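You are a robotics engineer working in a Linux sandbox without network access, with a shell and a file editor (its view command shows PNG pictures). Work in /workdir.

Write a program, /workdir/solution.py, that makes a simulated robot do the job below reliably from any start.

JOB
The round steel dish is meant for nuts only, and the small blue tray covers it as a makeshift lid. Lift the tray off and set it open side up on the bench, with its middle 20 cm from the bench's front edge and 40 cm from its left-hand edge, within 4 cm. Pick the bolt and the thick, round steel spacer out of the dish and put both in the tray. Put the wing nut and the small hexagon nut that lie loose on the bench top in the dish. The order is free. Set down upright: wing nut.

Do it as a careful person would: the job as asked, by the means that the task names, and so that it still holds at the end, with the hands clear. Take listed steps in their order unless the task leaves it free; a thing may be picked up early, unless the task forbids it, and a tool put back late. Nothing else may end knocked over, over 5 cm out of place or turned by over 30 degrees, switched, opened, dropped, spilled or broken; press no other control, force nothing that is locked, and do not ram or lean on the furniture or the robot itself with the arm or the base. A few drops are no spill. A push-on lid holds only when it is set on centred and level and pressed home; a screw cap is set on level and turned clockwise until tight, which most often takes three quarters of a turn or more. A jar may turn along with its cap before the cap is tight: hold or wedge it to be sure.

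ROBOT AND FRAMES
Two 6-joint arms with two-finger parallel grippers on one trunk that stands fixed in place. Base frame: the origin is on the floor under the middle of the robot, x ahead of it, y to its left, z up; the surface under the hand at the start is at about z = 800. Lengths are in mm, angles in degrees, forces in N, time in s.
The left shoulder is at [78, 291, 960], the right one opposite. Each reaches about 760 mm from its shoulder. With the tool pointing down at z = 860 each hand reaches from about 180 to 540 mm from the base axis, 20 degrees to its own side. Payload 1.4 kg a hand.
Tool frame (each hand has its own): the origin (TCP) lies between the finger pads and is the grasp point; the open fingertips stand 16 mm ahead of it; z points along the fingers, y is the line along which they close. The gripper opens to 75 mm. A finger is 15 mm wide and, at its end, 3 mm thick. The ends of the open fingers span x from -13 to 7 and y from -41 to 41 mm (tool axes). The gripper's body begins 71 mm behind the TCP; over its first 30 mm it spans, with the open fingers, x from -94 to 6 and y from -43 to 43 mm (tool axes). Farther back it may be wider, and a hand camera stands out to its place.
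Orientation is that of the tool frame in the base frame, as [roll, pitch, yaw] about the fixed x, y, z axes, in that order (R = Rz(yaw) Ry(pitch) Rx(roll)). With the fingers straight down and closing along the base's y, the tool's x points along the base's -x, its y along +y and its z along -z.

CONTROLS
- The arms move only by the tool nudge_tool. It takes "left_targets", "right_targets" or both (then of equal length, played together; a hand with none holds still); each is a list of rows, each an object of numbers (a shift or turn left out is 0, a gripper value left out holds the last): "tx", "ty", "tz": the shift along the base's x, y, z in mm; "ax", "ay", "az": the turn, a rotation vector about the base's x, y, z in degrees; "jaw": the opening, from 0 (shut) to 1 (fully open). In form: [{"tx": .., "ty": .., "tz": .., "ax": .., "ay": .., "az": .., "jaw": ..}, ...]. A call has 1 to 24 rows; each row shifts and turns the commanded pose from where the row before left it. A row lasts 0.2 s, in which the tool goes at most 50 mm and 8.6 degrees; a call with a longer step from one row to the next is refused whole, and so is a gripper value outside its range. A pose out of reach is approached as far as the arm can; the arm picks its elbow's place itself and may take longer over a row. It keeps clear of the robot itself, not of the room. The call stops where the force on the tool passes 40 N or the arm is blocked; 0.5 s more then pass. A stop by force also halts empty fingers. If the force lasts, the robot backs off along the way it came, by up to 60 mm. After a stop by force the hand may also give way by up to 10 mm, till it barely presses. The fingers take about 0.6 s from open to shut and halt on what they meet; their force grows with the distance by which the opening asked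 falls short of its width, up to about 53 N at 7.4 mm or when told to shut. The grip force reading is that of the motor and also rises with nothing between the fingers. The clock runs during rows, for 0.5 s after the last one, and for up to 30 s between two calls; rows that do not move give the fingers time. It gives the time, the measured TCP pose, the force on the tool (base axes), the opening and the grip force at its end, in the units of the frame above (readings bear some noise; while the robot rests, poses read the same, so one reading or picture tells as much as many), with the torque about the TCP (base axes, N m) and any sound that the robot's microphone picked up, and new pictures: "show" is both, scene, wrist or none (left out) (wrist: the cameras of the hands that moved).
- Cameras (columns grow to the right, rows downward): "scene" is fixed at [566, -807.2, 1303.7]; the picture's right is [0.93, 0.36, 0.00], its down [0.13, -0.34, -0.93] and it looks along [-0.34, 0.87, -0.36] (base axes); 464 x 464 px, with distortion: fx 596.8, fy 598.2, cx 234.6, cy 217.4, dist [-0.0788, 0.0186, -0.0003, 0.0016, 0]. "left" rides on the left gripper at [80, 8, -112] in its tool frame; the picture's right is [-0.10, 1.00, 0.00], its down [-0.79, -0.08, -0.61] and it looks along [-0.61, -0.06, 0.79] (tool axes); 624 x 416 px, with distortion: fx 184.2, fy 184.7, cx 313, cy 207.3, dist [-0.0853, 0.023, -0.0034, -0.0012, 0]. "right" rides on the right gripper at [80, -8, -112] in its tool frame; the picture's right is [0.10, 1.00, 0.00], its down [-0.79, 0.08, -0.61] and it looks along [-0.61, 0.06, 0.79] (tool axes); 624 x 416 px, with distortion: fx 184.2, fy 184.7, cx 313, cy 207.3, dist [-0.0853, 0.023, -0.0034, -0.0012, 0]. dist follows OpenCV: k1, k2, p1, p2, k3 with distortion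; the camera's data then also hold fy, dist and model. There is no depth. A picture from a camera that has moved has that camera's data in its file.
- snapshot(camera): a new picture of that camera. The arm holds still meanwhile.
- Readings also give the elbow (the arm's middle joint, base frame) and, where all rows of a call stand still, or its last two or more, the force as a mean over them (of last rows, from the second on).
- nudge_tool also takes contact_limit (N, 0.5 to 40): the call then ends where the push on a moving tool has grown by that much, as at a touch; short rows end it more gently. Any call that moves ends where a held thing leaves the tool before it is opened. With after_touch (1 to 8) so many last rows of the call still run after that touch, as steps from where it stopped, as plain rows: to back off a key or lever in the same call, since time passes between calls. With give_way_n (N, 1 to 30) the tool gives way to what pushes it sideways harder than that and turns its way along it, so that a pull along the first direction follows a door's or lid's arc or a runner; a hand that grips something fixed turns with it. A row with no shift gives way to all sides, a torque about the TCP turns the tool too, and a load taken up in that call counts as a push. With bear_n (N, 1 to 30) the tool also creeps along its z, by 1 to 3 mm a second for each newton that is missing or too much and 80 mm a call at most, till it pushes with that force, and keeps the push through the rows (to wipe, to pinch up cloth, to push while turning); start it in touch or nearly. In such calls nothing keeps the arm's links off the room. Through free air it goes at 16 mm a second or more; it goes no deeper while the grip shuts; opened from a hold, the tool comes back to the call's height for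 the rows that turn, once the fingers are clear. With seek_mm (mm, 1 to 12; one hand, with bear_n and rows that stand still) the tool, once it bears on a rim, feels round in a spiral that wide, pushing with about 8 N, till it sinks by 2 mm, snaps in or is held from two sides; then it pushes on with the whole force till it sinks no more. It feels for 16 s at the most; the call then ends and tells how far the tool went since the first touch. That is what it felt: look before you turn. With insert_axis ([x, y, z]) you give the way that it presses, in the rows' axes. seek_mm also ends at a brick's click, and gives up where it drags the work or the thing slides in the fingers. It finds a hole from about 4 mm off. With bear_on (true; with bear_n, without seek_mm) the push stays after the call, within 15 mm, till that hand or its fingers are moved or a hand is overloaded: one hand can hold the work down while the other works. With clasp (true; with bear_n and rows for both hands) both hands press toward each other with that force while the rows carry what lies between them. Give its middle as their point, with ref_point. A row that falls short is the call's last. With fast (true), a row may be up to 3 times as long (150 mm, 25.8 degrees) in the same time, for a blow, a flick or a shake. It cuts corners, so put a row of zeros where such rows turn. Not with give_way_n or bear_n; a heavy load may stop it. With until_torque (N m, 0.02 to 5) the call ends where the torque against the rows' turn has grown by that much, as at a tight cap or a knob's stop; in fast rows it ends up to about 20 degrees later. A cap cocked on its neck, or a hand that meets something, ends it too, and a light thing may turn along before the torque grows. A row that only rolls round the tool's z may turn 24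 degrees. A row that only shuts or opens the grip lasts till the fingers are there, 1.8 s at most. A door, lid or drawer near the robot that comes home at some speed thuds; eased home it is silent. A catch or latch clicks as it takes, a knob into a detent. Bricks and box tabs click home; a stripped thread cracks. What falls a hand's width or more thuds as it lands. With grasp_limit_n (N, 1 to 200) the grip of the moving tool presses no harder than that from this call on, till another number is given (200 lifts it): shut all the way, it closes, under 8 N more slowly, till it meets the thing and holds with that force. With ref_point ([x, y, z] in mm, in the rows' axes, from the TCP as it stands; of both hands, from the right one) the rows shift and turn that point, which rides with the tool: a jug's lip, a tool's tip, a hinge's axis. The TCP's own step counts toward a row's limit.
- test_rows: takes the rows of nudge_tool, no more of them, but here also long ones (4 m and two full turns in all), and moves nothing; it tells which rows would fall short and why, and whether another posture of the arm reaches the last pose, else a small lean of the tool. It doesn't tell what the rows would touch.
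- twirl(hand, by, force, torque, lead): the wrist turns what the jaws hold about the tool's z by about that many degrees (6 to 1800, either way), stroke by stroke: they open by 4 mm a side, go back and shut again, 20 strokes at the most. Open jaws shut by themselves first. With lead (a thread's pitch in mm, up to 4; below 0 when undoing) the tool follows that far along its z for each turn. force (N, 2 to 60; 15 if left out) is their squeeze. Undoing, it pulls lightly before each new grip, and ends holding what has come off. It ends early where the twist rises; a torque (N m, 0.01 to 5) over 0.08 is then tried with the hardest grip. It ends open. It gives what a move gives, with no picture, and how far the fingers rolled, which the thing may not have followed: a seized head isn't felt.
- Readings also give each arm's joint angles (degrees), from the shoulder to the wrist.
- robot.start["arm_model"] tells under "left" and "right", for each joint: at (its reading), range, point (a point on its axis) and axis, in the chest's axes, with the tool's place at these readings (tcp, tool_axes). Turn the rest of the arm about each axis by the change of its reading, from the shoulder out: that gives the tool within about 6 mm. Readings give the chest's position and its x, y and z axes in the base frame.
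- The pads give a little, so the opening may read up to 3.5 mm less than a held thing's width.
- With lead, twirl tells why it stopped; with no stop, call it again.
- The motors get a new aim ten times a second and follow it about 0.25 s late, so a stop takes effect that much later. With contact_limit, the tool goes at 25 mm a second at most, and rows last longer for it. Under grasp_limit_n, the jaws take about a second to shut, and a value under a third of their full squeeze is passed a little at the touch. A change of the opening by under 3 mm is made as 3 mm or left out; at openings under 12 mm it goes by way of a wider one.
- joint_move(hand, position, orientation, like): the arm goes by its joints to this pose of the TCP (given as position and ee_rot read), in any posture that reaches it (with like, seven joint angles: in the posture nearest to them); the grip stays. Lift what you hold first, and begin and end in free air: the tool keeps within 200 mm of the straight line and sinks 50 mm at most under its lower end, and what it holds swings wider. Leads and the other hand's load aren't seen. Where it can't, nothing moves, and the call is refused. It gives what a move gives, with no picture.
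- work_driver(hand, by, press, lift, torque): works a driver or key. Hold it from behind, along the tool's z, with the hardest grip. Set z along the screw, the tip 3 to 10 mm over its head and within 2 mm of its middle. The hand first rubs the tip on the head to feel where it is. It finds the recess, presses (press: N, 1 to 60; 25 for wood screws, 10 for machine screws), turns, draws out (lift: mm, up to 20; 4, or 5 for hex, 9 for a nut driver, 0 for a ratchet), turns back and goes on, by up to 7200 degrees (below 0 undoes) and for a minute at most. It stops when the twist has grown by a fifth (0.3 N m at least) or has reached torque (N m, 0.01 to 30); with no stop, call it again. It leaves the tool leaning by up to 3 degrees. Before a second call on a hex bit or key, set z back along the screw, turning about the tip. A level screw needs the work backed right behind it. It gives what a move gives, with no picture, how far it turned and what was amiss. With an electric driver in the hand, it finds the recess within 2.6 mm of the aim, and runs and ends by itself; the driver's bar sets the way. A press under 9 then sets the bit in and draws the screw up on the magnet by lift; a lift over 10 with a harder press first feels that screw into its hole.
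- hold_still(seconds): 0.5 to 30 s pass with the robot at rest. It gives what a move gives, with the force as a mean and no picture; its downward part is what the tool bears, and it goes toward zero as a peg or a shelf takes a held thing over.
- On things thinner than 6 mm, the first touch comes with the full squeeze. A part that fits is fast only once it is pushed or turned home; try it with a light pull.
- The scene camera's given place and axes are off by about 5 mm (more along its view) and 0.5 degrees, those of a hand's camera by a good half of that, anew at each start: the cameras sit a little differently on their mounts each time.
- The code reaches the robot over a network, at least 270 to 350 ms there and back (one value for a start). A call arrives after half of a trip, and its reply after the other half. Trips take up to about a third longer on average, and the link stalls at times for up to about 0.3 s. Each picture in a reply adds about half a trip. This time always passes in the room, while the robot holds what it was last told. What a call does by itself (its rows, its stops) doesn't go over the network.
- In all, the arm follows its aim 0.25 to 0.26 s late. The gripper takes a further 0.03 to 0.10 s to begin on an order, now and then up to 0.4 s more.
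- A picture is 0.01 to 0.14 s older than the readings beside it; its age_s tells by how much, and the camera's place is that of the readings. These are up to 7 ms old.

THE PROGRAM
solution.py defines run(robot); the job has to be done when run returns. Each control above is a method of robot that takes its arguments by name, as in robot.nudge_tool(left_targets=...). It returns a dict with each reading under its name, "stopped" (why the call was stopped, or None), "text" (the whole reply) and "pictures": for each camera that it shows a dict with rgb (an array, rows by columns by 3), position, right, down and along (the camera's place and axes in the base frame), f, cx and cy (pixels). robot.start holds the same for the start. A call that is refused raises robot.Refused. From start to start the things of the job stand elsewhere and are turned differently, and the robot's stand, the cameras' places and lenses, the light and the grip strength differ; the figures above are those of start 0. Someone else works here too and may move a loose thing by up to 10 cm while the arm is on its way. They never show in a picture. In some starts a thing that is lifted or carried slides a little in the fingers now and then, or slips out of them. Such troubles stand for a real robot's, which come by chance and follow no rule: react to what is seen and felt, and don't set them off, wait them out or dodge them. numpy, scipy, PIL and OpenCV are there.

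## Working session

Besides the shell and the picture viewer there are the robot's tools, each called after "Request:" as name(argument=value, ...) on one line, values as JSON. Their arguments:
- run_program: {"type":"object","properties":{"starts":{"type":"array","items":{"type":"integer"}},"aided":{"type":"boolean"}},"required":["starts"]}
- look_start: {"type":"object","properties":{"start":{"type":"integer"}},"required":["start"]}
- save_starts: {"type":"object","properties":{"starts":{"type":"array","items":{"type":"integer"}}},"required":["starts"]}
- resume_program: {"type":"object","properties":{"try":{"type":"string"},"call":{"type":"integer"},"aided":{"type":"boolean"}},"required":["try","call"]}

Start 0 reads:
time_s: 0.0
left_position: [290.3, 165.9, 1026.5]
left_ee_rot: [179.8, 0.3, 179.8]
left_contact_force: [0.0, 0.1, 0.0]
left_moment: [0.05, -0.01, -0.02]
left_finger_gap: 75.0
left_gripper_force: 0.0
left_joint angles: [26.2, 8.0, 0.0, 85.4, 86.5, 90.3, 26.0]
left_elbow: [111.0, 274.9, 1221.0]
right_position: [271.0, -28.0, 998.4]
right_ee_rot: [179.6, -0.1, -179.8]
right_contact_force: [-0.6, -1.0, 0.2]
right_moment: [-0.02, -0.02, 0.02]
right_finger_gap: 75.0
right_gripper_force: 0.0
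right_joint angles: [46.7, 22.8, 0.0, 72.9, 84.1, 89.7, 46.5]
right_elbow: [144.0, -211.1, 1203.0]
chest position: [0.0, 0.2, 960.0]
chest axes: [[1.0, -0.0002, 0.0], [0.0002, 1.0, 0.0], [0.0, 0.0, 1.0]]
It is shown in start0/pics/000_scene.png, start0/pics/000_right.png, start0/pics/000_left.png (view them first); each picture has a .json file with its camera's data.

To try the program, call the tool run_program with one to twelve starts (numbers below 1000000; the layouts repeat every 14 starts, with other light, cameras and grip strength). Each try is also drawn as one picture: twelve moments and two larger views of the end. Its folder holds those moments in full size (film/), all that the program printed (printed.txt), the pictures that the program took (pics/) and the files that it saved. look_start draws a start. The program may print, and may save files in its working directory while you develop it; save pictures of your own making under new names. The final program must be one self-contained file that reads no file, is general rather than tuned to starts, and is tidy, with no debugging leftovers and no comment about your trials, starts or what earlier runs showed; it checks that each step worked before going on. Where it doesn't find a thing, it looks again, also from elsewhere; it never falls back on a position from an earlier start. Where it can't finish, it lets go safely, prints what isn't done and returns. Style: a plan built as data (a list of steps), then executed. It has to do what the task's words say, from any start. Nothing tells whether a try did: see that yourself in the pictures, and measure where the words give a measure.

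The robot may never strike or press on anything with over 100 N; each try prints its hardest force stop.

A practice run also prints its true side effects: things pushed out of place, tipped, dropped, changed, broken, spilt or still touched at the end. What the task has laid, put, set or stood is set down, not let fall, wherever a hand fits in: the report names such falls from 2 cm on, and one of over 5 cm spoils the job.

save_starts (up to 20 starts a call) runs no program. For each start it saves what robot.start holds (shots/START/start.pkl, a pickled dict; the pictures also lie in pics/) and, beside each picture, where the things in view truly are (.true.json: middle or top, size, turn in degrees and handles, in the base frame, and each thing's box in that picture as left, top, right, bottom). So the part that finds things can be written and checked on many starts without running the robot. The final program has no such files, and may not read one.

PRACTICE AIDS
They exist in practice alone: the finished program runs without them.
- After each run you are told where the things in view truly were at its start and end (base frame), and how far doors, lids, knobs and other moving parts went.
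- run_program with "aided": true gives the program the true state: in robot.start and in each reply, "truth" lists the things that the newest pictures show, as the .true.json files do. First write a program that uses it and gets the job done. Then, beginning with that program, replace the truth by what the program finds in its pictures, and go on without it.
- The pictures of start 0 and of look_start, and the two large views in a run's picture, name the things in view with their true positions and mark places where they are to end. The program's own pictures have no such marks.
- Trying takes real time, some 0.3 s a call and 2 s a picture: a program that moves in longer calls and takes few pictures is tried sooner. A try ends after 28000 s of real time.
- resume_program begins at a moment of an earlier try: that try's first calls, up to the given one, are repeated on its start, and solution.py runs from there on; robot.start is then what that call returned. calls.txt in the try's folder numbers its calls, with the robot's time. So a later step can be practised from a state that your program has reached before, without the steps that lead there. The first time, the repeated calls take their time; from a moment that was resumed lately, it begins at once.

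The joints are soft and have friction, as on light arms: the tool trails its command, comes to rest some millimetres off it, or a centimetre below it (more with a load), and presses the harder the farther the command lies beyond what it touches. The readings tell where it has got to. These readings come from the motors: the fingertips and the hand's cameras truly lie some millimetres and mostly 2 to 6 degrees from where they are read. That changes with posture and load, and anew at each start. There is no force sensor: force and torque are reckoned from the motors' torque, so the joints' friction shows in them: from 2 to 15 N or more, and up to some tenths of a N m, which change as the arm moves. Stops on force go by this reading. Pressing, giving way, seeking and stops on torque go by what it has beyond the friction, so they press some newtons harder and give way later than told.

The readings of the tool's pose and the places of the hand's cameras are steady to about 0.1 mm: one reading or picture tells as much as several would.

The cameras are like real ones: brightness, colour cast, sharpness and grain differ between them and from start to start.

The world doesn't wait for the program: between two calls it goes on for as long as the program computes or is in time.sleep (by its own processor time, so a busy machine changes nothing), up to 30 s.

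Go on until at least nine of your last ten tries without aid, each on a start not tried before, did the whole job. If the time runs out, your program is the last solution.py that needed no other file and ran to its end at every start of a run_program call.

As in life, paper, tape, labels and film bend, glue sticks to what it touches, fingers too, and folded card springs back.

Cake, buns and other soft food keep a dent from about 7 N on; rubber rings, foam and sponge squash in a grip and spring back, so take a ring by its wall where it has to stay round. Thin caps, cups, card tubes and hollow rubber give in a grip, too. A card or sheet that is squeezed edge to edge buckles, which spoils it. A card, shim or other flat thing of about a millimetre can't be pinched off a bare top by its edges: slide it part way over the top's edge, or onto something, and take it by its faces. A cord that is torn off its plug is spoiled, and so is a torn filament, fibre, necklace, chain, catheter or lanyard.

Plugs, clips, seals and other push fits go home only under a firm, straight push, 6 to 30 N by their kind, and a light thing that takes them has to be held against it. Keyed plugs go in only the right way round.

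```bash
cd /workdir; ls -laR . | head -50; cat start0/pics/*.json; nproc; free -g; python3 --version
```

```text
.:
total 16
drwxr-xr-x  4 agent agent 4096 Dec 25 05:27 .
drwxr-xr-x 22 root  root  4096 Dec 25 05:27 ..
drwxr-xr-x  2 agent agent 4096 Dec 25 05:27 pics
drwxr-xr-x  3 agent agent 4096 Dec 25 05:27 start0

./pics:
total 8
drwxr-xr-x 2 agent agent 4096 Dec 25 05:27 .
drwxr-xr-x 4 agent agent 4096 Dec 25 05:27 ..

./start0:
total 12
drwxr-xr-x 3 agent agent 4096 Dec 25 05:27 .
drwxr-xr-x 4 agent agent 4096 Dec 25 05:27 ..
drwxr-xr-x 2 agent agent 4096 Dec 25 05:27 pics

./start0/pics:
total 936
drwxr-xr-x 2 agent agent   4096 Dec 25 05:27 .
drwxr-xr-x 3 agent agent   4096 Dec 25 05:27 ..
-rw-r--r-- 1 agent agent    275 Jan  1  1970 000_left.json
-rw-r--r-- 1 agent agent 318616 Jan  1  1970 000_left.png
-rw-r--r-- 1 agent agent    273 Jan  1  1970 000_right.json
-rw-r--r-- 1 agent agent 324577 Jan  1  1970 000_right.png
-rw-r--r-- 1 agent agent    275 Jan  1  1970 000_scene.json
-rw-r--r-- 1 agent agent 288549 Jan  1  1970 000_scene.png
{"position": [209.9, 173.1, 1137.9], "right": [0.1021, 0.9948, 0.0045], "down": [0.784, -0.0833, 0.6151], "along": [0.6122, -0.0592, -0.7884], "f": 184.2, "cx": 313.0, "cy": 207.3, "fy": 184.7, "dist": [-0.0853, 0.023, -0.0034, -0.0012, 0], "model": "radial", "age_s": 0.017}{"position": [191.5, -36.6, 1110.3], "right": [-0.0994, 0.995, 0.0072], "down": [0.7885, 0.0744, 0.6105], "along": [0.6069, 0.0664, -0.792], "f": 184.2, "cx": 313.0, "cy": 207.3, "fy": 184.7, "dist": [-0.0853, 0.023, -0.0034, -0.0012, 0], "model": "radial", "age_s": 0.039}{"position": [566.0, -807.2, 1303.7], "right": [0.9327, 0.3606, 0.0], "down": [0.1311, -0.3391, -0.9316], "along": [-0.3359, 0.8689, -0.3635], "f": 596.8, "cx": 234.6, "cy": 217.4, "fy": 598.2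, "dist": [-0.0788, 0.0186, -0.0003, 0.0016, 0], "model": "radial", "age_s": 0.031}2
               total        used        free      shared  buff/cache   available
Mem:               3           0           3           0           0           3
Swap:              0           0           0
Python 3.13.15
```

View /workdir/start0/pics/000_scene.png

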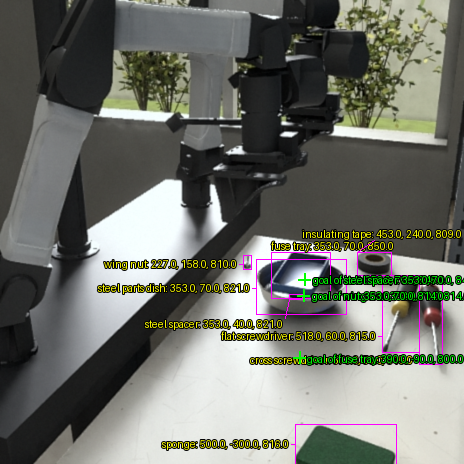

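View /workdir/start0/pics/000_right.png

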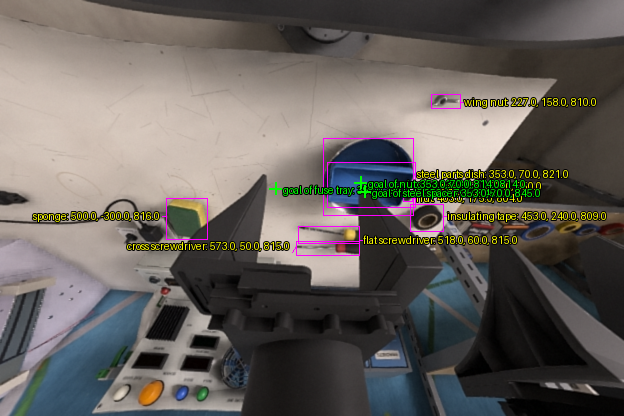

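View /workdir/start0/pics/000_left.png

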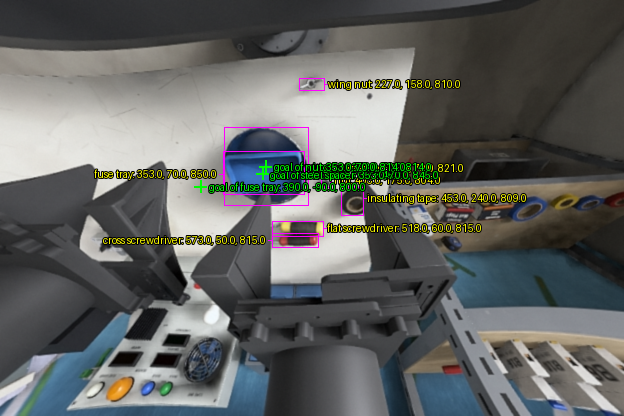

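Request:
save_starts(starts=[0,1,2,3,4,5,6,7,8,9,10,11,12,13,14,15,16,17,18,19])

```text
shots/0: start.pkl, pics/000_scene.true.json, pics/000_right.true.json, pics/000_left.true.json
shots/1: start.pkl, pics/000_scene.true.json, pics/000_right.true.json, pics/000_left.true.json
shots/2: start.pkl, pics/000_scene.true.json, pics/000_right.true.json, pics/000_left.true.json
shots/3: start.pkl, pics/000_scene.true.json, pics/000_right.true.json, pics/000_left.true.json
shots/4: start.pkl, pics/000_scene.true.json, pics/000_right.true.json, pics/000_left.true.json
shots/5: start.pkl, pics/000_scene.true.json, pics/000_right.true.json, pics/000_left.true.json
shots/6: start.pkl, pics/000_scene.true.json, pics/000_right.true.json, pics/000_left.true.json
shots/7: start.pkl, pics/000_scene.true.json, pics/000_right.true.json, pics/000_left.true.json
shots/8: start.pkl, pics/000_scene.true.json, pics/000_right.true.json, pics/000_left.true.json
shots/9: start.pkl, pics/000_scene.true.json, pics/000_right.true.json, pics/000_left.true.json
shots/10: start.pkl, pics/000_scene.true.json, pics/000_right.true.json, pics/000_left.true.json
shots/11: start.pkl, pics/000_scene.true.json, pics/000_right.true.json, pics/000_left.true.json
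shots/12: start.pkl, pics/000_scene.true.json, pics/000_right.true.json, pics/000_left.true.json
shots/13: start.pkl, pics/000_scene.true.json, pics/000_right.true.json, pics/000_left.true.json
shots/14: start.pkl, pics/000_scene.true.json, pics/000_right.true.json, pics/000_left.true.json
shots/15: start.pkl, pics/000_scene.true.json, pics/000_right.true.json, pics/000_left.true.json
shots/16: start.pkl, pics/000_scene.true.json, pics/000_right.true.json, pics/000_left.true.json
shots/17: start.pkl, pics/000_scene.true.json, pics/000_right.true.json, pics/000_left.true.json
shots/18: start.pkl, pics/000_scene.true.json, pics/000_right.true.json, pics/000_left.true.json
shots/19: start.pkl, pics/000_scene.true.json, pics/000_right.true.json, pics/000_left.true.json
```

```bash
cd /workdir; ls shots/0 shots/0/pics; cat shots/0/pics/000_left.true.json; echo; cat shots/0/pics/000_scene.true.json; echo; python3 -c "
import pickle, numpy as np
d=pickle.load(open('shots/0/start.pkl','rb'))
for k,v in d.items():
    if k=='pictures':
        for c,p in v.items():
            print(c,{kk:(vv if kk!='rgb' else vv.shape) for kk,vv in p.items()})
    else: print(k,':',v)
"; python3 -c "import cv2, scipy, numpy; print(cv2.__version__, scipy.__version__, numpy.__version__)"; pip list 2>/dev/null
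```

```text
shots/0:
pics
start.pkl

shots/0/pics:
000_left.json
000_left.png
000_left.true.json
000_right.json
000_right.png
000_right.true.json
000_scene.json
000_scene.png
000_scene.true.json
{"time_s": 0.0, "things": [{"name": "fuse tray", "centre": [353.0, 70.0, 850.0], "size": [130.0, 70.0, 16.0], "yaw": -90.0, "tilt": 0, "foot_top_z": [842.0, 858.0], "box": [223, 151, 304, 194]}, {"name": "workbench top", "top": [450.0, 10.0, 800.0], "size": [540.0, 440.0], "yaw": -90.0}, {"name": "fuse tray", "top": [353.0, 70.0, 845.0], "size": [120.0, 60.0], "yaw": -90.0}, {"name": "steel spacer", "centre": [353.0, 40.0, 821.0], "size": [22.0, 21.0, 15.0], "yaw": -90.0, "tilt": 0, "foot_top_z": [814.0, 829.0]}, {"name": "wing nut", "centre": [227.0, 158.0, 810.0], "size": [38.0, 12.0, 19.0], "yaw": 104.0, "tilt": 0, "foot_top_z": [800.0, 819.0], "box": [299, 78, 324, 90]}, {"name": "nut dish", "top": [353.0, 70.0, 814.0], "size": [94.0, 94.0], "yaw": -90.0}, {"name": "nut", "centre": [403.0, 175.0, 804.0], "size": [19.0, 16.0, 8.0], "yaw": 29.0, "tilt": 0, "foot_top_z": [800.0, 808.0], "box": [321, 178, 330, 187]}, {"name": "steel parts dish", "centre": [353.0, 70.0, 821.0], "size": [150.0, 146.0, 42.0], "yaw": -90.0, "tilt": 0, "foot_top_z": [800.0, 842.0], "box": [224, 127, 308, 205]}, {"name": "insulating tape", "centre": [453.0, 240.0, 809.0], "size": [62.0, 62.0, 19.0], "yaw": -90.0, "tilt": 0, "foot_top_z": [800.0, 819.0], "box": [341, 187, 363, 215]}, {"name": "flat screwdriver", "centre": [518.0, 60.0, 815.0], "size": [214.0, 34.0, 31.0], "yaw": -94.0, "tilt": 0, "foot_top_z": [800.0, 831.0], "handles": [[522.0, 120.0, 815.0]], "box": [272, 221, 323, 236]}, {"name": "cross screwdriver", "centre": [573.0, 50.0, 815.0], "size": [204.0, 34.0, 31.0], "yaw": -82.0, "tilt":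 0, "foot_top_z": [800.0, 831.0], "handles": [[565.0, 106.0, 815.0]], "box": [272, 233, 318, 247]}, {"name": "sponge", "centre": [500.0, -300.0, 816.0], "corners": [[549.0, -278.0, 803.0], [461.0, -263.0, 803.0], [451.0, -322.0, 817.0], [539.0, -337.0, 829.0]], "top_z": 832.0}]}
{"time_s": 0.0, "things": [{"name": "fuse tray", "centre": [353.0, 70.0, 850.0], "size": [130.0, 70.0, 16.0], "yaw": -90.0, "tilt": 0, "foot_top_z": [842.0, 858.0], "box": [271, 252, 330, 298]}, {"name": "workbench top", "top": [450.0, 10.0, 800.0], "size": [540.0, 440.0], "yaw": -90.0}, {"name": "fuse tray", "top": [353.0, 70.0, 845.0], "size": [120.0, 60.0], "yaw": -90.0}, {"name": "steel spacer", "centre": [353.0, 40.0, 821.0], "size": [22.0, 21.0, 15.0], "yaw": -90.0, "tilt": 0, "foot_top_z": [814.0, 829.0], "box": [289, 294, 302, 299]}, {"name": "wing nut", "centre": [227.0, 158.0, 810.0], "size": [38.0, 12.0, 19.0], "yaw": 104.0, "tilt": 0, "foot_top_z": [800.0, 819.0], "box": [243, 255, 251, 269]}, {"name": "nut dish", "top": [353.0, 70.0, 814.0], "size": [94.0, 94.0], "yaw": -90.0}, {"name": "nut", "centre": [403.0, 175.0, 804.0], "size": [19.0, 16.0, 8.0], "yaw": 29.0, "tilt": 0, "foot_top_z": [800.0, 808.0]}, {"name": "steel parts dish", "centre": [353.0, 70.0, 821.0], "size": [150.0, 146.0, 42.0], "yaw": -90.0, "tilt": 0, "foot_top_z": [800.0, 842.0], "box": [256, 259, 346, 314]}, {"name": "insulating tape", "centre": [453.0, 240.0, 809.0], "size": [62.0, 62.0, 19.0], "yaw": -90.0, "tilt": 0, "foot_top_z": [800.0, 819.0], "box": [357, 252, 391, 275]}, {"name": "flat screwdriver", "centre": [518.0, 60.0, 815.0], "size": [214.0, 34.0, 31.0], "yaw": -94.0, "tilt": 0, "foot_top_z": [800.0, 831.0], "handles": [[522.0, 120.0, 815.0]], "box": [382, 275, 419, 352]}, {"name": "cross screwdriver",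 "centre": [573.0, 50.0, 815.0], "size": [204.0, 34.0, 31.0], "yaw": -82.0, "tilt": 0, "foot_top_z": [800.0, 831.0], "handles": [[565.0, 106.0, 815.0]], "box": [419, 283, 442, 364]}, {"name": "sponge", "centre": [500.0, -300.0, 816.0], "corners": [[549.0, -278.0, 803.0], [461.0, -263.0, 803.0], [451.0, -322.0, 817.0], [539.0, -337.0, 829.0]], "top_z": 832.0, "box": [295, 424, 396, 468]}]}
stopped : None
text : time_s: 0.0
left_position: [290.3, 165.9, 1026.5]
left_ee_rot: [179.8, 0.3, 179.8]
left_contact_force: [0.0, 0.1, 0.0]
left_moment: [0.05, -0.01, -0.02]
left_finger_gap: 75.0
left_gripper_force: 0.0
left_joint angles: [26.2, 8.0, 0.0, 85.4, 86.5, 90.3, 26.0]
left_elbow: [111.0, 274.9, 1221.0]
right_position: [271.0, -28.0, 998.4]
right_ee_rot: [179.6, -0.1, -179.8]
right_contact_force: [-0.6, -1.0, 0.2]
right_moment: [-0.02, -0.02, 0.02]
right_finger_gap: 75.0
right_gripper_force: 0.0
right_joint angles: [46.7, 22.8, 0.0, 72.9, 84.1, 89.7, 46.5]
right_elbow: [144.0, -211.1, 1203.0]
chest position: [0.0, 0.2, 960.0]
chest axes: [[1.0, -0.0002, 0.0], [0.0002, 1.0, 0.0], [0.0, 0.0, 1.0]]
time_s : 0.0
left_position : [290.3, 165.9, 1026.5]
left_ee_rot : [179.8, 0.3, 179.8]
left_contact_force : [0.0, 0.1, 0.0]
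left_moment : [0.05, -0.01, -0.02]
left_finger_gap : 75.0
left_gripper_force : 0.0
left_joint angles : [26.2, 8.0, 0.0, 85.4, 86.5, 90.3, 26.0]
left_elbow : [111.0, 274.9, 1221.0]
right_position : [271.0, -28.0, 998.4]
right_ee_rot : [179.6, -0.1, -179.8]
right_contact_force : [-0.6, -1.0, 0.2]
right_moment : [-0.02, -0.02, 0.02]
right_finger_gap : 75.0
right_gripper_force : 0.0
right_joint angles : [46.7, 22.8, 0.0, 72.9, 84.1, 89.7, 46.5]
right_elbow : [144.0, -211.1, 1203.0]
chest position : [0.0, 0.2, 960.0]
chest axes : [[1.0, -0.0002, 0.0], [0.0002, 1.0, 0.0], [0.0, 0.0, 1.0]]
scene {'position': array([ 566. , -807.2, 1303.7]), 'right': array([0.9327, 0.3606, 0.    ]), 'down': array([ 0.1311, -0.3391, -0.9316]), 'along': array([-0.3359,  0.8689, -0.3635]), 'f': 596.8, 'cx': 234.6, 'cy': 217.4, 'fy': 598.2, 'dist': array([-0.0788,  0.0186, -0.0003,  0.0016,  0.    ]), 'model': 'radial', 'age_s': 0.031, 'rgb': (464, 464, 3)}
right {'position': array([ 191.5,  -36.6, 1110.3]), 'right': array([-0.0994,  0.995 ,  0.0072]), 'down': array([0.7885, 0.0744, 0.6105]), 'along': array([ 0.6069,  0.0664, -0.792 ]), 'f': 184.2, 'cx': 313.0, 'cy': 207.3, 'fy': 184.7, 'dist': array([-0.0853,  0.023 , -0.0034, -0.0012,  0.    ]), 'model': 'radial', 'age_s': 0.039, 'rgb': (416, 624, 3)}
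left {'position': array([ 209.9,  173.1, 1137.9]), 'right': array([0.1021, 0.9948, 0.0045]), 'down': array([ 0.784 , -0.0833,  0.6151]), 'along': array([ 0.6122, -0.0592, -0.7884]), 'f': 184.2, 'cx': 313.0, 'cy': 207.3, 'fy': 184.7, 'dist': array([-0.0853,  0.023 , -0.0034, -0.0012,  0.    ]), 'model': 'radial', 'age_s': 0.017, 'rgb': (416, 624, 3)}
arm_model : {'left': {'at': [26.17, 7.96, 0.0, 85.39, 86.5, 90.27, 25.99], 'range': [[-148.0, 173.0], [-88.0, 118.0], [0.0, 0.0], [2.0, 175.0], [-88.0, 88.0], [2.0, 178.0], [-118.0, 118.0]], 'point': [[60.0, 300.0, -40.9], [77.9, 291.2, 0.0], [77.9, 291.2, 0.0], [110.7, 275.0, 261.5], [333.4, 165.6, 307.0], [369.0, 148.1, 233.1], [333.7, 165.7, 197.7]], 'axis': [[0.0, 0.0, -1.0], [0.4411, 0.8975, 0.0], [0.0, 0.0, 0.0], [0.4411, 0.8975, 0.0], [0.4411, 0.8975, 0.0], [0.8975, -0.4411, 0.0027], [-0.0045, -0.0031, 1.0]], 'slides': [False, False, False, False, False, False, False], 'tcp': [290.3, 166.2, 66.5], 'tool_axes': [[-1.0, 0.0032, -0.0045], [0.0032, 1.0, 0.0031], [0.0045, 0.0031, -1.0]]}, 'right': {'at': [46.72, 22.82, 0.0, 72.9, 84.11, 89.67, 46.52], 'range': [[-148.0, 173.0], [-88.0, 118.0], [0.0, 0.0], [2.0, 175.0], [-88.0, 88.0], [2.0, 178.0], [-118.0, 118.0]], 'point': [[60.0, -300.0, -40.9], [73.7, -285.4, 0.0], [73.7, -285.4, 0.0], [143.9, -210.9, 243.3], [315.1, -29.0, 278.6], [342.4, -0.1, 204.7], [315.2, -28.7, 169.3]], 'axis': [[0.0, 0.0, 1.0], [-0.728, 0.6856, 0.0], [0.0, 0.0, 0.0], [-0.728, 0.6856, 0.0], [-0.728, 0.6856, 0.0], [-0.6856, -0.728, -0.0029], [-0.0022, 0.0061, -1.0]], 'slides': [False, False, False, False, False, False, False], 'tcp': [270.9, -28.0, 38.4], 'tool_axes': [[-1.0, -0.0035, 0.0022], [-0.0035, 1.0, 0.0061], [-0.0022, 0.0061, -1.0]]}}
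4.12.0 1.16.1 2.3.5
```

```bash
cd /workdir; cat > tools_list.py <<'E'
import json,pickle,sys
for s in range(20):
    d=pickle.load(open(f'shots/{s}/start.pkl','rb'))
    print('== start',s,'L',d['left_position'],'R',d['right_position'],'scene',d['pictures']['scene']['position'], d['pictures']['left']['f'],d['pictures']['left']['rgb'].shape, d['chest position'])
    seen={}
    for c in ['left','right','scene']:
        for t in json.load(open(f'shots/{s}/pics/000_{c}.true.json'))['things']:
            k=(t['name'],'top' in t)
            seen.setdefault(k,t)
    for k,t in seen.items():
        print('   ',t['name'],t.get('centre',t.get('top')),t.get('size'),t.get('yaw'),t.get('tilt'))
E
python3 tools_list.py
```

```text
== start 0 L [290.3, 165.9, 1026.5] R [271.0, -28.0, 998.4] scene [ 566.  -807.2 1303.7] 184.2 (416, 624, 3) [0.0, 0.2, 960.0]
    fuse tray [353.0, 70.0, 850.0] [130.0, 70.0, 16.0] -90.0 0
    workbench top [450.0, 10.0, 800.0] [540.0, 440.0] -90.0 None
    fuse tray [353.0, 70.0, 845.0] [120.0, 60.0] -90.0 None
    steel spacer [353.0, 40.0, 821.0] [22.0, 21.0, 15.0] -90.0 0
    wing nut [227.0, 158.0, 810.0] [38.0, 12.0, 19.0] 104.0 0
    nut dish [353.0, 70.0, 814.0] [94.0, 94.0] -90.0 None
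    nut [403.0, 175.0, 804.0] [19.0, 16.0, 8.0] 29.0 0
    steel parts dish [353.0, 70.0, 821.0] [150.0, 146.0, 42.0] -90.0 0
    insulating tape [453.0, 240.0, 809.0] [62.0, 62.0, 19.0] -90.0 0
    flat screwdriver [518.0, 60.0, 815.0] [214.0, 34.0, 31.0] -94.0 0
    cross screwdriver [573.0, 50.0, 815.0] [204.0, 34.0, 31.0] -82.0 0
    sponge [500.0, -300.0, 816.0] None None None
== start 1 L [311.7, 114.8, 998.7] R [290.0, -165.5, 998.3] scene [ 609.1 -678.5 1618.2] 184.2 (416, 624, 3) [-0.1, 0.0, 960.1]
    fuse tray [418.0, -30.0, 850.0] [130.0, 70.0, 16.0] -90.0 0
    workbench top [550.0, -90.0, 800.0] [540.0, 440.0] -90.0 None
    fuse tray [418.0, -30.0, 845.0] [120.0, 60.0] -90.0 None
    wing nut [408.0, 139.0, 810.0] [38.0, 12.0, 19.0] -83.0 0
    nut dish [418.0, -30.0, 814.0] [94.0, 94.0] -90.0 None
    nut [478.0, 79.0, 804.0] [19.0, 16.0, 8.0] -19.0 0
    steel parts dish [418.0, -30.0, 821.0] [150.0, 146.0, 42.0] -90.0 0
    insulating tape [518.0, 140.0, 809.0] [62.0, 62.0, 19.0] -90.0 0
    flat screwdriver [583.0, -40.0, 815.0] [214.0, 34.0, 31.0] -94.0 0
    cross screwdriver [638.0, -50.0, 815.0] [204.0, 34.0, 31.0] -82.0 0
    sponge [600.0, -400.0, 816.0] None None None
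== start 2 L [287.0, 171.1, 998.7] R [308.7, -120.3, 998.0] scene [ 811.3 -559.8 1577.2] 184.2 (416, 624, 3) [0.0, 0.1, 960.0]
    fuse tray [424.0, 20.0, 850.0] [130.0, 70.0, 16.0] -90.0 0
    workbench top [500.0, -40.0, 800.0] [540.0, 440.0] -90.0 None
    fuse tray [424.0, 20.0, 845.0] [120.0, 60.0] -90.0 None
    wing nut [316.0, 159.0, 810.0] [38.0, 12.0, 19.0] 37.0 0
    nut dish [424.0, 20.0, 814.0] [94.0, 94.0] -90.0 None
    nut [368.0, 199.0, 804.0] [19.0, 16.0, 8.0] 146.0 0
    steel parts dish [424.0, 20.0, 821.0] [150.0, 146.0, 42.0] -90.0 0
    insulating tape [524.0, 190.0, 809.0] [62.0, 62.0, 19.0] -90.0 0
    flat screwdriver [589.0, 10.0, 815.0] [214.0, 34.0, 31.0] -94.0 0
    sponge [550.0, -350.0, 816.0] None None None
    cross screwdriver [644.0, 0.0, 815.0] [204.0, 34.0, 31.0] -82.0 0
== start 3 L [288.8, 167.2, 998.0] R [262.8, -75.5, 998.0] scene [ 241.6 -867.2 1285.4] 184.2 (416, 624, 3) [0.1, -0.1, 960.0]
    fuse tray [434.0, 20.0, 850.0] [130.0, 70.0, 16.0] -90.0 0
    workbench top [550.0, -40.0, 800.0] [540.0, 440.0] -90.0 None
    fuse tray [434.0, 20.0, 845.0] [120.0, 60.0] -90.0 None
    steel spacer [434.0, -10.0, 821.0] [22.0, 21.0, 15.0] -90.0 0
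    wing nut [354.0, 183.0, 810.0] [38.0, 12.0, 19.0] 170.0 0
    nut [368.0, 124.0, 804.0] [19.0, 16.0, 8.0] -126.0 0
    steel parts dish [434.0, 20.0, 821.0] [150.0, 146.0, 42.0] -90.0 0
    insulating tape [534.0, 190.0, 809.0] [62.0, 62.0, 19.0] -90.0 0
    flat screwdriver [599.0, 10.0, 815.0] [214.0, 34.0, 31.0] -94.0 0
    cross screwdriver [654.0, 0.0, 815.0] [204.0, 34.0, 31.0] -82.0 0
== start 4 L [290.2, 167.6, 998.8] R [263.0, -76.5, 998.0] scene [ 663.3 -691.5 1517.4] 184.2 (416, 624, 3) [-0.1, 0.0, 960.0]
    fuse tray [373.0, 20.0, 850.0] [130.0, 70.0, 16.0] -90.0 0
    workbench top [450.0, -40.0, 800.0] [540.0, 440.0] -90.0 None
    fuse tray [373.0, 20.0, 845.0] [120.0, 60.0] -90.0 None
    wing nut [227.0, 156.0, 810.0] [38.0, 12.0, 19.0] -154.0 0
    nut dish [373.0, 20.0, 814.0] [94.0, 94.0] -90.0 None
    nut [255.0, 200.0, 804.0] [19.0, 16.0, 8.0] -24.0 0
    steel parts dish [373.0, 20.0, 821.0] [150.0, 146.0, 42.0] -90.0 0
    insulating tape [473.0, 190.0, 809.0] [62.0, 62.0, 19.0] -90.0 0
    flat screwdriver [538.0, 10.0, 815.0] [214.0, 34.0, 31.0] -94.0 0
    cross screwdriver [593.0, 0.0, 815.0] [204.0, 34.0, 31.0] -82.0 0
    sponge [500.0, -350.0, 816.0] None None None
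== start 5 L [299.4, 147.9, 998.2] R [263.6, -67.8, 999.2] scene [ 299.1 -758.9 1421.9] 184.2 (416, 624, 3) [0.1, 0.0, 960.0]
    fuse tray [512.0, 20.0, 850.0] [130.0, 70.0, 16.0] -90.0 0
    workbench top [500.0, -40.0, 800.0] [540.0, 440.0] -90.0 None
    fuse tray [512.0, 20.0, 845.0] [120.0, 60.0] -90.0 None
    steel spacer [512.0, -10.0, 821.0] [22.0, 21.0, 15.0] -90.0 0
    wing nut [432.0, 167.0, 810.0] [38.0, 12.0, 19.0] -31.0 0
    nut dish [512.0, 20.0, 814.0] [94.0, 94.0] -90.0 None
    nut [493.0, 187.0, 804.0] [19.0, 16.0, 8.0] -149.0 0
    steel parts dish [512.0, 20.0, 821.0] [150.0, 146.0, 42.0] -90.0 0
    insulating tape [612.0, 190.0, 809.0] [62.0, 62.0, 19.0] -90.0 0
    sponge [550.0, -350.0, 816.0] None None None
    flat screwdriver [677.0, 10.0, 815.0] [214.0, 34.0, 31.0] -94.0 0
== start 6 L [312.3, 243.9, 997.8] R [267.6, -56.6, 998.6] scene [ 720.3 -592.3 1526. ] 184.2 (416, 624, 3) [0.2, 0.0, 960.3]
    fuse tray [371.0, 70.0, 850.0] [130.0, 70.0, 16.0] -90.0 0
    workbench top [450.0, 10.0, 800.0] [540.0, 440.0] -90.0 None
    fuse tray [371.0, 70.0, 845.0] [120.0, 60.0] -90.0 None
    wing nut [262.0, 103.0, 810.0] [38.0, 12.0, 19.0] -23.0 0
    nut dish [371.0, 70.0, 814.0] [94.0, 94.0] -90.0 None
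    nut [473.0, 125.0, 804.0] [19.0, 16.0, 8.0] 106.0 0
    insulating tape [471.0, 240.0, 809.0] [62.0, 62.0, 19.0] -90.0 0
    steel parts dish [371.0, 70.0, 821.0] [150.0, 146.0, 42.0] -90.0 0
    flat screwdriver [536.0, 60.0, 815.0] [214.0, 34.0, 31.0] -94.0 0
    sponge [500.0, -300.0, 816.0] None None None
    cross screwdriver [591.0, 50.0, 815.0] [204.0, 34.0, 31.0] -82.0 0
    fourth spare breaker switch [653.0, 470.0, 1102.0] None None None
    spare breaker [669.0, 470.0, 1065.0] [18.0, 79.0, 68.0] -90.0 0
== start 7 L [302.9, 136.4, 998.8] R [307.6, -129.0, 998.7] scene [ 965.9   90.1 1690.9] 184.2 (416, 624, 3) [0.2, 0.0, 960.0]
    fuse tray [403.0, 20.0, 850.0] [130.0, 70.0, 16.0] -90.0 0
    workbench top [550.0, -40.0, 800.0] [540.0, 440.0] -90.0 None
    fuse tray [403.0, 20.0, 845.0] [120.0, 60.0] -90.0 None
    wing nut [418.0, 199.0, 810.0] [38.0, 12.0, 19.0] 177.0 0
    nut dish [403.0, 20.0, 814.0] [94.0, 94.0] -90.0 None
    nut [387.0, 166.0, 804.0] [19.0, 16.0, 8.0] -84.0 0
    steel parts dish [403.0, 20.0, 821.0] [150.0, 146.0, 42.0] -90.0 0
    insulating tape [503.0, 190.0, 809.0] [62.0, 62.0, 19.0] -90.0 0
    flat screwdriver [568.0, 10.0, 815.0] [214.0, 34.0, 31.0] -94.0 0
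    cross screwdriver [623.0, 0.0, 815.0] [204.0, 34.0, 31.0] -82.0 0
    sponge [600.0, -350.0, 816.0] None None None
== start 8 L [310.9, 125.0, 998.3] R [258.3, -85.7, 998.5] scene [ 610.9 -845.3 1274.7] 184.2 (416, 624, 3) [-0.1, 0.1, 959.9]
    fuse tray [519.0, 20.0, 850.0] [130.0, 70.0, 16.0] -90.0 0
    workbench top [500.0, -40.0, 800.0] [540.0, 440.0] -90.0 None
    fuse tray [519.0, 20.0, 845.0] [120.0, 60.0] -90.0 None
    steel spacer [519.0, -10.0, 821.0] [22.0, 21.0, 15.0] -90.0 0
    wing nut [377.0, 76.0, 810.0] [38.0, 12.0, 19.0] 73.0 0
    nut dish [519.0, 20.0, 814.0] [94.0, 94.0] -90.0 None
    nut [433.0, 211.0, 804.0] [19.0, 16.0, 8.0] 78.0 0
    steel parts dish [519.0, 20.0, 821.0] [150.0, 146.0, 42.0] -90.0 0
    insulating tape [619.0, 190.0, 809.0] [62.0, 62.0, 19.0] -90.0 0
    flat screwdriver [684.0, 10.0, 815.0] [214.0, 34.0, 31.0] -94.0 0
    sponge [550.0, -350.0, 816.0] None None None
== start 9 L [291.6, 163.8, 998.1] R [257.9, -92.8, 998.3] scene [ 448.2  786.7 1207.1] 184.2 (416, 624, 3) [-0.0, 0.0, 959.9]
    fuse tray [460.0, 5.0, 850.0] [130.0, 70.0, 16.0] -90.0 0
    workbench top [500.0, -90.0, 800.0] [540.0, 440.0] -90.0 None
    bolt [460.0, 25.0, 823.0] [58.0, 20.0, 17.0] -90.0 0
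    fuse tray [460.0, 5.0, 845.0] [120.0, 60.0] -90.0 None
    wing nut [294.0, 110.0, 810.0] [38.0, 12.0, 19.0] -82.0 0
    nut [505.0, 112.0, 804.0] [19.0, 16.0, 8.0] -112.0 0
    steel parts dish [460.0, 5.0, 821.0] [150.0, 146.0, 42.0] -90.0 0
    insulating tape [560.0, 175.0, 809.0] [62.0, 62.0, 19.0] -90.0 0
    flat screwdriver [625.0, -5.0, 815.0] [214.0, 34.0, 31.0] -94.0 0
== start 10 L [289.2, 166.0, 997.8] R [304.0, -138.6, 998.4] scene [ 474.1  710.6 1493.3] 184.2 (416, 624, 3) [0.1, 0.1, 960.0]
    fuse tray [456.0, 20.0, 850.0] [130.0, 70.0, 16.0] -90.0 0
    workbench top [600.0, -40.0, 800.0] [540.0, 440.0] -90.0 None
    bolt [456.0, 40.0, 823.0] [58.0, 20.0, 17.0] -90.0 0
    fuse tray [456.0, 20.0, 845.0] [120.0, 60.0] -90.0 None
    wing nut [380.0, 177.0, 810.0] [38.0, 12.0, 19.0] 180.0 0
    nut dish [456.0, 20.0, 814.0] [94.0, 94.0] -90.0 None
    nut [472.0, 168.0, 804.0] [19.0, 16.0, 8.0] -47.0 0
    steel parts dish [456.0, 20.0, 821.0] [150.0, 146.0, 42.0] -90.0 0
    insulating tape [556.0, 190.0, 809.0] [62.0, 62.0, 19.0] -90.0 0
    flat screwdriver [621.0, 10.0, 815.0] [214.0, 34.0, 31.0] -94.0 0
    cross screwdriver [676.0, 0.0, 815.0] [204.0, 34.0, 31.0] -82.0 0
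    sponge [650.0, -350.0, 816.0] None None None
== start 11 L [250.0, 107.4, 1023.0] R [262.9, -77.3, 998.7] scene [ 262.9 -855.1 1288.3] 184.2 (416, 624, 3) [-0.0, -0.0, 960.0]
    fuse tray [476.0, 20.0, 850.0] [130.0, 70.0, 16.0] -90.0 0
    workbench top [450.0, -40.0, 800.0] [540.0, 440.0] -90.0 None
    fuse tray [476.0, 20.0, 845.0] [120.0, 60.0] -90.0 None
    steel spacer [476.0, -10.0, 821.0] [22.0, 21.0, 15.0] -90.0 0
    wing nut [324.0, 199.0, 810.0] [38.0, 12.0, 19.0] 86.0 0
    nut [404.0, 199.0, 804.0] [19.0, 16.0, 8.0] -117.0 0
    steel parts dish [476.0, 20.0, 821.0] [150.0, 146.0, 42.0] -90.0 0
    sponge [500.0, -350.0, 816.0] None None None
    insulating tape [576.0, 190.0, 809.0] [62.0, 62.0, 19.0] -90.0 0
    flat screwdriver [641.0, 10.0, 815.0] [214.0, 34.0, 31.0] -94.0 0
== start 12 L [330.2, 215.0, 998.5] R [257.8, -89.6, 998.7] scene [ 837.  -580.1 1419.1] 184.2 (416, 624, 3) [-0.2, -0.1, 960.2]
    fuse tray [512.0, 70.0, 850.0] [130.0, 70.0, 16.0] -90.0 0
    workbench top [450.0, 10.0, 800.0] [540.0, 440.0] -90.0 None
    fuse tray [512.0, 70.0, 845.0] [120.0, 60.0] -90.0 None
    steel spacer [512.0, 40.0, 821.0] [22.0, 21.0, 15.0] -90.0 0
    wing nut [418.0, 249.0, 810.0] [38.0, 12.0, 19.0] 147.0 0
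    nut dish [512.0, 70.0, 814.0] [94.0, 94.0] -90.0 None
    nut [562.0, 178.0, 804.0] [19.0, 16.0, 8.0] -114.0 0
    steel parts dish [512.0, 70.0, 821.0] [150.0, 146.0, 42.0] -90.0 0
    insulating tape [612.0, 240.0, 809.0] [62.0, 62.0, 19.0] -90.0 0
    sponge [500.0, -300.0, 816.0] None None None
    flat screwdriver [677.0, 60.0, 815.0] [214.0, 34.0, 31.0] -94.0 0
    spare breaker [668.0, 470.0, 1065.0] [18.0, 79.0, 68.0] -90.0 0
    mains lead plug [533.0, -400.0, 825.0] [36.0, 54.0, 45.0] -90.0 0
== start 13 L [323.6, 226.4, 998.2] R [265.3, -63.5, 998.9] scene [  17.6  687.3 1088.1] 184.2 (416, 624, 3) [0.0, -0.0, 959.8]
    fuse tray [553.0, 70.0, 850.0] [130.0, 70.0, 16.0] -90.0 0
    workbench top [550.0, 10.0, 800.0] [540.0, 440.0] -90.0 None
    bolt [553.0, 90.0, 823.0] [58.0, 20.0, 17.0] -90.0 0
    fuse tray [553.0, 70.0, 845.0] [120.0, 60.0] -90.0 None
    steel spacer [553.0, 40.0, 821.0] [22.0, 21.0, 15.0] -90.0 0
    wing nut [536.0, 170.0, 810.0] [38.0, 12.0, 19.0] -163.0 0
    nut dish [553.0, 70.0, 814.0] [94.0, 94.0] -90.0 None
    nut [517.0, 212.0, 804.0] [19.0, 16.0, 8.0] -57.0 0
    steel parts dish [553.0, 70.0, 821.0] [150.0, 146.0, 42.0] -90.0 0
    insulating tape [653.0, 240.0, 809.0] [62.0, 62.0, 19.0] -90.0 0
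    sponge [600.0, -300.0, 816.0] None None None
== start 14 L [286.9, 168.8, 998.4] R [270.5, -33.1, 998.4] scene [ 710.9 -613.4 1517.4] 184.2 (416, 624, 3) [-0.1, -0.1, 960.0]
    fuse tray [353.0, 70.0, 850.0] [130.0, 70.0, 16.0] -90.0 0
    workbench top [450.0, 10.0, 800.0] [540.0, 440.0] -90.0 None
    fuse tray [353.0, 70.0, 845.0] [120.0, 60.0] -90.0 None
    wing nut [227.0, 158.0, 810.0] [38.0, 12.0, 19.0] 104.0 0
    nut dish [353.0, 70.0, 814.0] [94.0, 94.0] -90.0 None
    nut [403.0, 175.0, 804.0] [19.0, 16.0, 8.0] 29.0 0
    steel parts dish [353.0, 70.0, 821.0] [150.0, 146.0, 42.0] -90.0 0
    insulating tape [453.0, 240.0, 809.0] [62.0, 62.0, 19.0] -90.0 0
    flat screwdriver [518.0, 60.0, 815.0] [214.0, 34.0, 31.0] -94.0 0
    cross screwdriver [573.0, 50.0, 815.0] [204.0, 34.0, 31.0] -82.0 0
    sponge [500.0, -300.0, 816.0] None None None
== start 15 L [262.8, 77.4, 998.4] R [308.0, -129.0, 998.5] scene [ 665.8 1065.2 1366.2] 184.2 (416, 624, 3) [0.1, -0.2, 960.0]
    fuse tray [418.0, -30.0, 850.0] [130.0, 70.0, 16.0] -90.0 0
    workbench top [550.0, -90.0, 800.0] [540.0, 440.0] -90.0 None
    fuse tray [418.0, -30.0, 845.0] [120.0, 60.0] -90.0 None
    wing nut [408.0, 139.0, 810.0] [38.0, 12.0, 19.0] -83.0 0
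    nut dish [418.0, -30.0, 814.0] [94.0, 94.0] -90.0 None
    nut [478.0, 79.0, 804.0] [19.0, 16.0, 8.0] -19.0 0
    steel parts dish [418.0, -30.0, 821.0] [150.0, 146.0, 42.0] -90.0 0
    insulating tape [518.0, 140.0, 809.0] [62.0, 62.0, 19.0] -90.0 0
    flat screwdriver [583.0, -40.0, 815.0] [214.0, 34.0, 31.0] -94.0 0
    cross screwdriver [638.0, -50.0, 815.0] [204.0, 34.0, 31.0] -82.0 0
    sponge [600.0, -400.0, 816.0] None None None
== start 16 L [309.6, 130.8, 998.0] R [264.6, -68.6, 1018.1] scene [ -76.8  714.7 1122.6] 184.2 (416, 624, 3) [-0.1, 0.2, 960.0]
    fuse tray [424.0, 20.0, 850.0] [130.0, 70.0, 16.0] -90.0 0
    bolt [424.0, 40.0, 823.0] [58.0, 20.0, 17.0] -90.0 0
    fuse tray [424.0, 20.0, 845.0] [120.0, 60.0] -90.0 None
    steel spacer [424.0, -10.0, 821.0] [22.0, 21.0, 15.0] -90.0 0
    wing nut [316.0, 159.0, 810.0] [38.0, 12.0, 19.0] 37.0 0
    nut dish [424.0, 20.0, 814.0] [94.0, 94.0] -90.0 None
    nut [368.0, 199.0, 804.0] [19.0, 16.0, 8.0] 146.0 0
    steel parts dish [424.0, 20.0, 821.0] [150.0, 146.0, 42.0] -90.0 0
    insulating tape [524.0, 190.0, 809.0] [62.0, 62.0, 19.0] -90.0 0
    flat screwdriver [589.0, 10.0, 815.0] [214.0, 34.0, 31.0] -94.0 0
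    cross screwdriver [644.0, 0.0, 815.0] [204.0, 34.0, 31.0] -82.0 0
== start 17 L [291.9, 158.7, 998.4] R [300.4, -139.0, 998.0] scene [ 394.4 1151.4 1367.1] 184.2 (416, 624, 3) [-0.1, 0.0, 959.9]
    fuse tray [434.0, 20.0, 850.0] [130.0, 70.0, 16.0] -90.0 0
    workbench top [550.0, -40.0, 800.0] [540.0, 440.0] -90.0 None
    fuse tray [434.0, 20.0, 845.0] [120.0, 60.0] -90.0 None
    wing nut [354.0, 183.0, 810.0] [38.0, 12.0, 19.0] 170.0 0
    nut [368.0, 124.0, 804.0] [19.0, 16.0, 8.0] -126.0 0
    steel parts dish [434.0, 20.0, 821.0] [150.0, 146.0, 42.0] -90.0 0
    insulating tape [534.0, 190.0, 809.0] [62.0, 62.0, 19.0] -90.0 0
    flat screwdriver [599.0, 10.0, 815.0] [214.0, 34.0, 31.0] -94.0 0
    sponge [600.0, -350.0, 816.0] None None None
    cross screwdriver [654.0, 0.0, 815.0] [204.0, 34.0, 31.0] -82.0 0
== start 18 L [281.2, 179.2, 998.6] R [309.7, -122.3, 998.5] scene [ 513.6  683.2 1499. ] 184.2 (416, 624, 3) [0.1, 0.1, 960.0]
    fuse tray [373.0, 20.0, 850.0] [130.0, 70.0, 16.0] -90.0 0
    workbench top [450.0, -40.0, 800.0] [540.0, 440.0] -90.0 None
    bolt [373.0, 40.0, 823.0] [58.0, 20.0, 17.0] -90.0 0
    fuse tray [373.0, 20.0, 845.0] [120.0, 60.0] -90.0 None
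    wing nut [227.0, 156.0, 810.0] [38.0, 12.0, 19.0] -154.0 0
    nut dish [373.0, 20.0, 814.0] [94.0, 94.0] -90.0 None
    nut [255.0, 200.0, 804.0] [19.0, 16.0, 8.0] -24.0 0
    steel parts dish [373.0, 20.0, 821.0] [150.0, 146.0, 42.0] -90.0 0
    insulating tape [473.0, 190.0, 809.0] [62.0, 62.0, 19.0] -90.0 0
    flat screwdriver [538.0, 10.0, 815.0] [214.0, 34.0, 31.0] -94.0 0
    sponge [500.0, -350.0, 816.0] None None None
    cross screwdriver [593.0, 0.0, 815.0] [204.0, 34.0, 31.0] -82.0 0
    fan start button [698.0, -205.0, 876.0] None None None
    mains lead plug [533.0, -450.0, 825.0] [36.0, 54.0, 45.0] -90.0 0
    fan stop button [698.0, -265.0, 876.0] None None None
== start 19 L [302.7, 141.6, 998.1] R [261.0, -82.7, 998.7] scene [ 356.4  589.7 1551.6] 184.2 (416, 624, 3) [-0.0, -0.0, 960.0]
    fuse tray [512.0, 20.0, 850.0] [130.0, 70.0, 16.0] -90.0 0
    workbench top [500.0, -40.0, 800.0] [540.0, 440.0] -90.0 None
    fuse tray [512.0, 20.0, 845.0] [120.0, 60.0] -90.0 None
    wing nut [432.0, 167.0, 810.0] [38.0, 12.0, 19.0] -31.0 0
    nut dish [512.0, 20.0, 814.0] [94.0, 94.0] -90.0 None
    nut [493.0, 187.0, 804.0] [19.0, 16.0, 8.0] -149.0 0
    steel parts dish [512.0, 20.0, 821.0] [150.0, 146.0, 42.0] -90.0 0
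    insulating tape [612.0, 190.0, 809.0] [62.0, 62.0, 19.0] -90.0 0
    sponge [550.0, -350.0, 816.0] None None None
    flat screwdriver [677.0, 10.0, 815.0] [214.0, 34.0, 31.0] -94.0 0
```

```bash
cd /workdir; mkdir -p view; python3 -c "
import pickle, numpy as np, cv2
for g in range(0,20,4):
    rows=[]
    for s in range(g,g+4):
        d=pickle.load(open(f'shots/{s}/start.pkl','rb'))['pictures']
        ims=[d['left']['rgb'],d['right']['rgb'],cv2.resize(d['scene']['rgb'],(416,416))]
        rows.append(np.hstack(ims))
    cv2.imwrite(f'view/m{g}.png',np.vstack(rows)[:,:,::-1])
"
```

```text
(no output)
```

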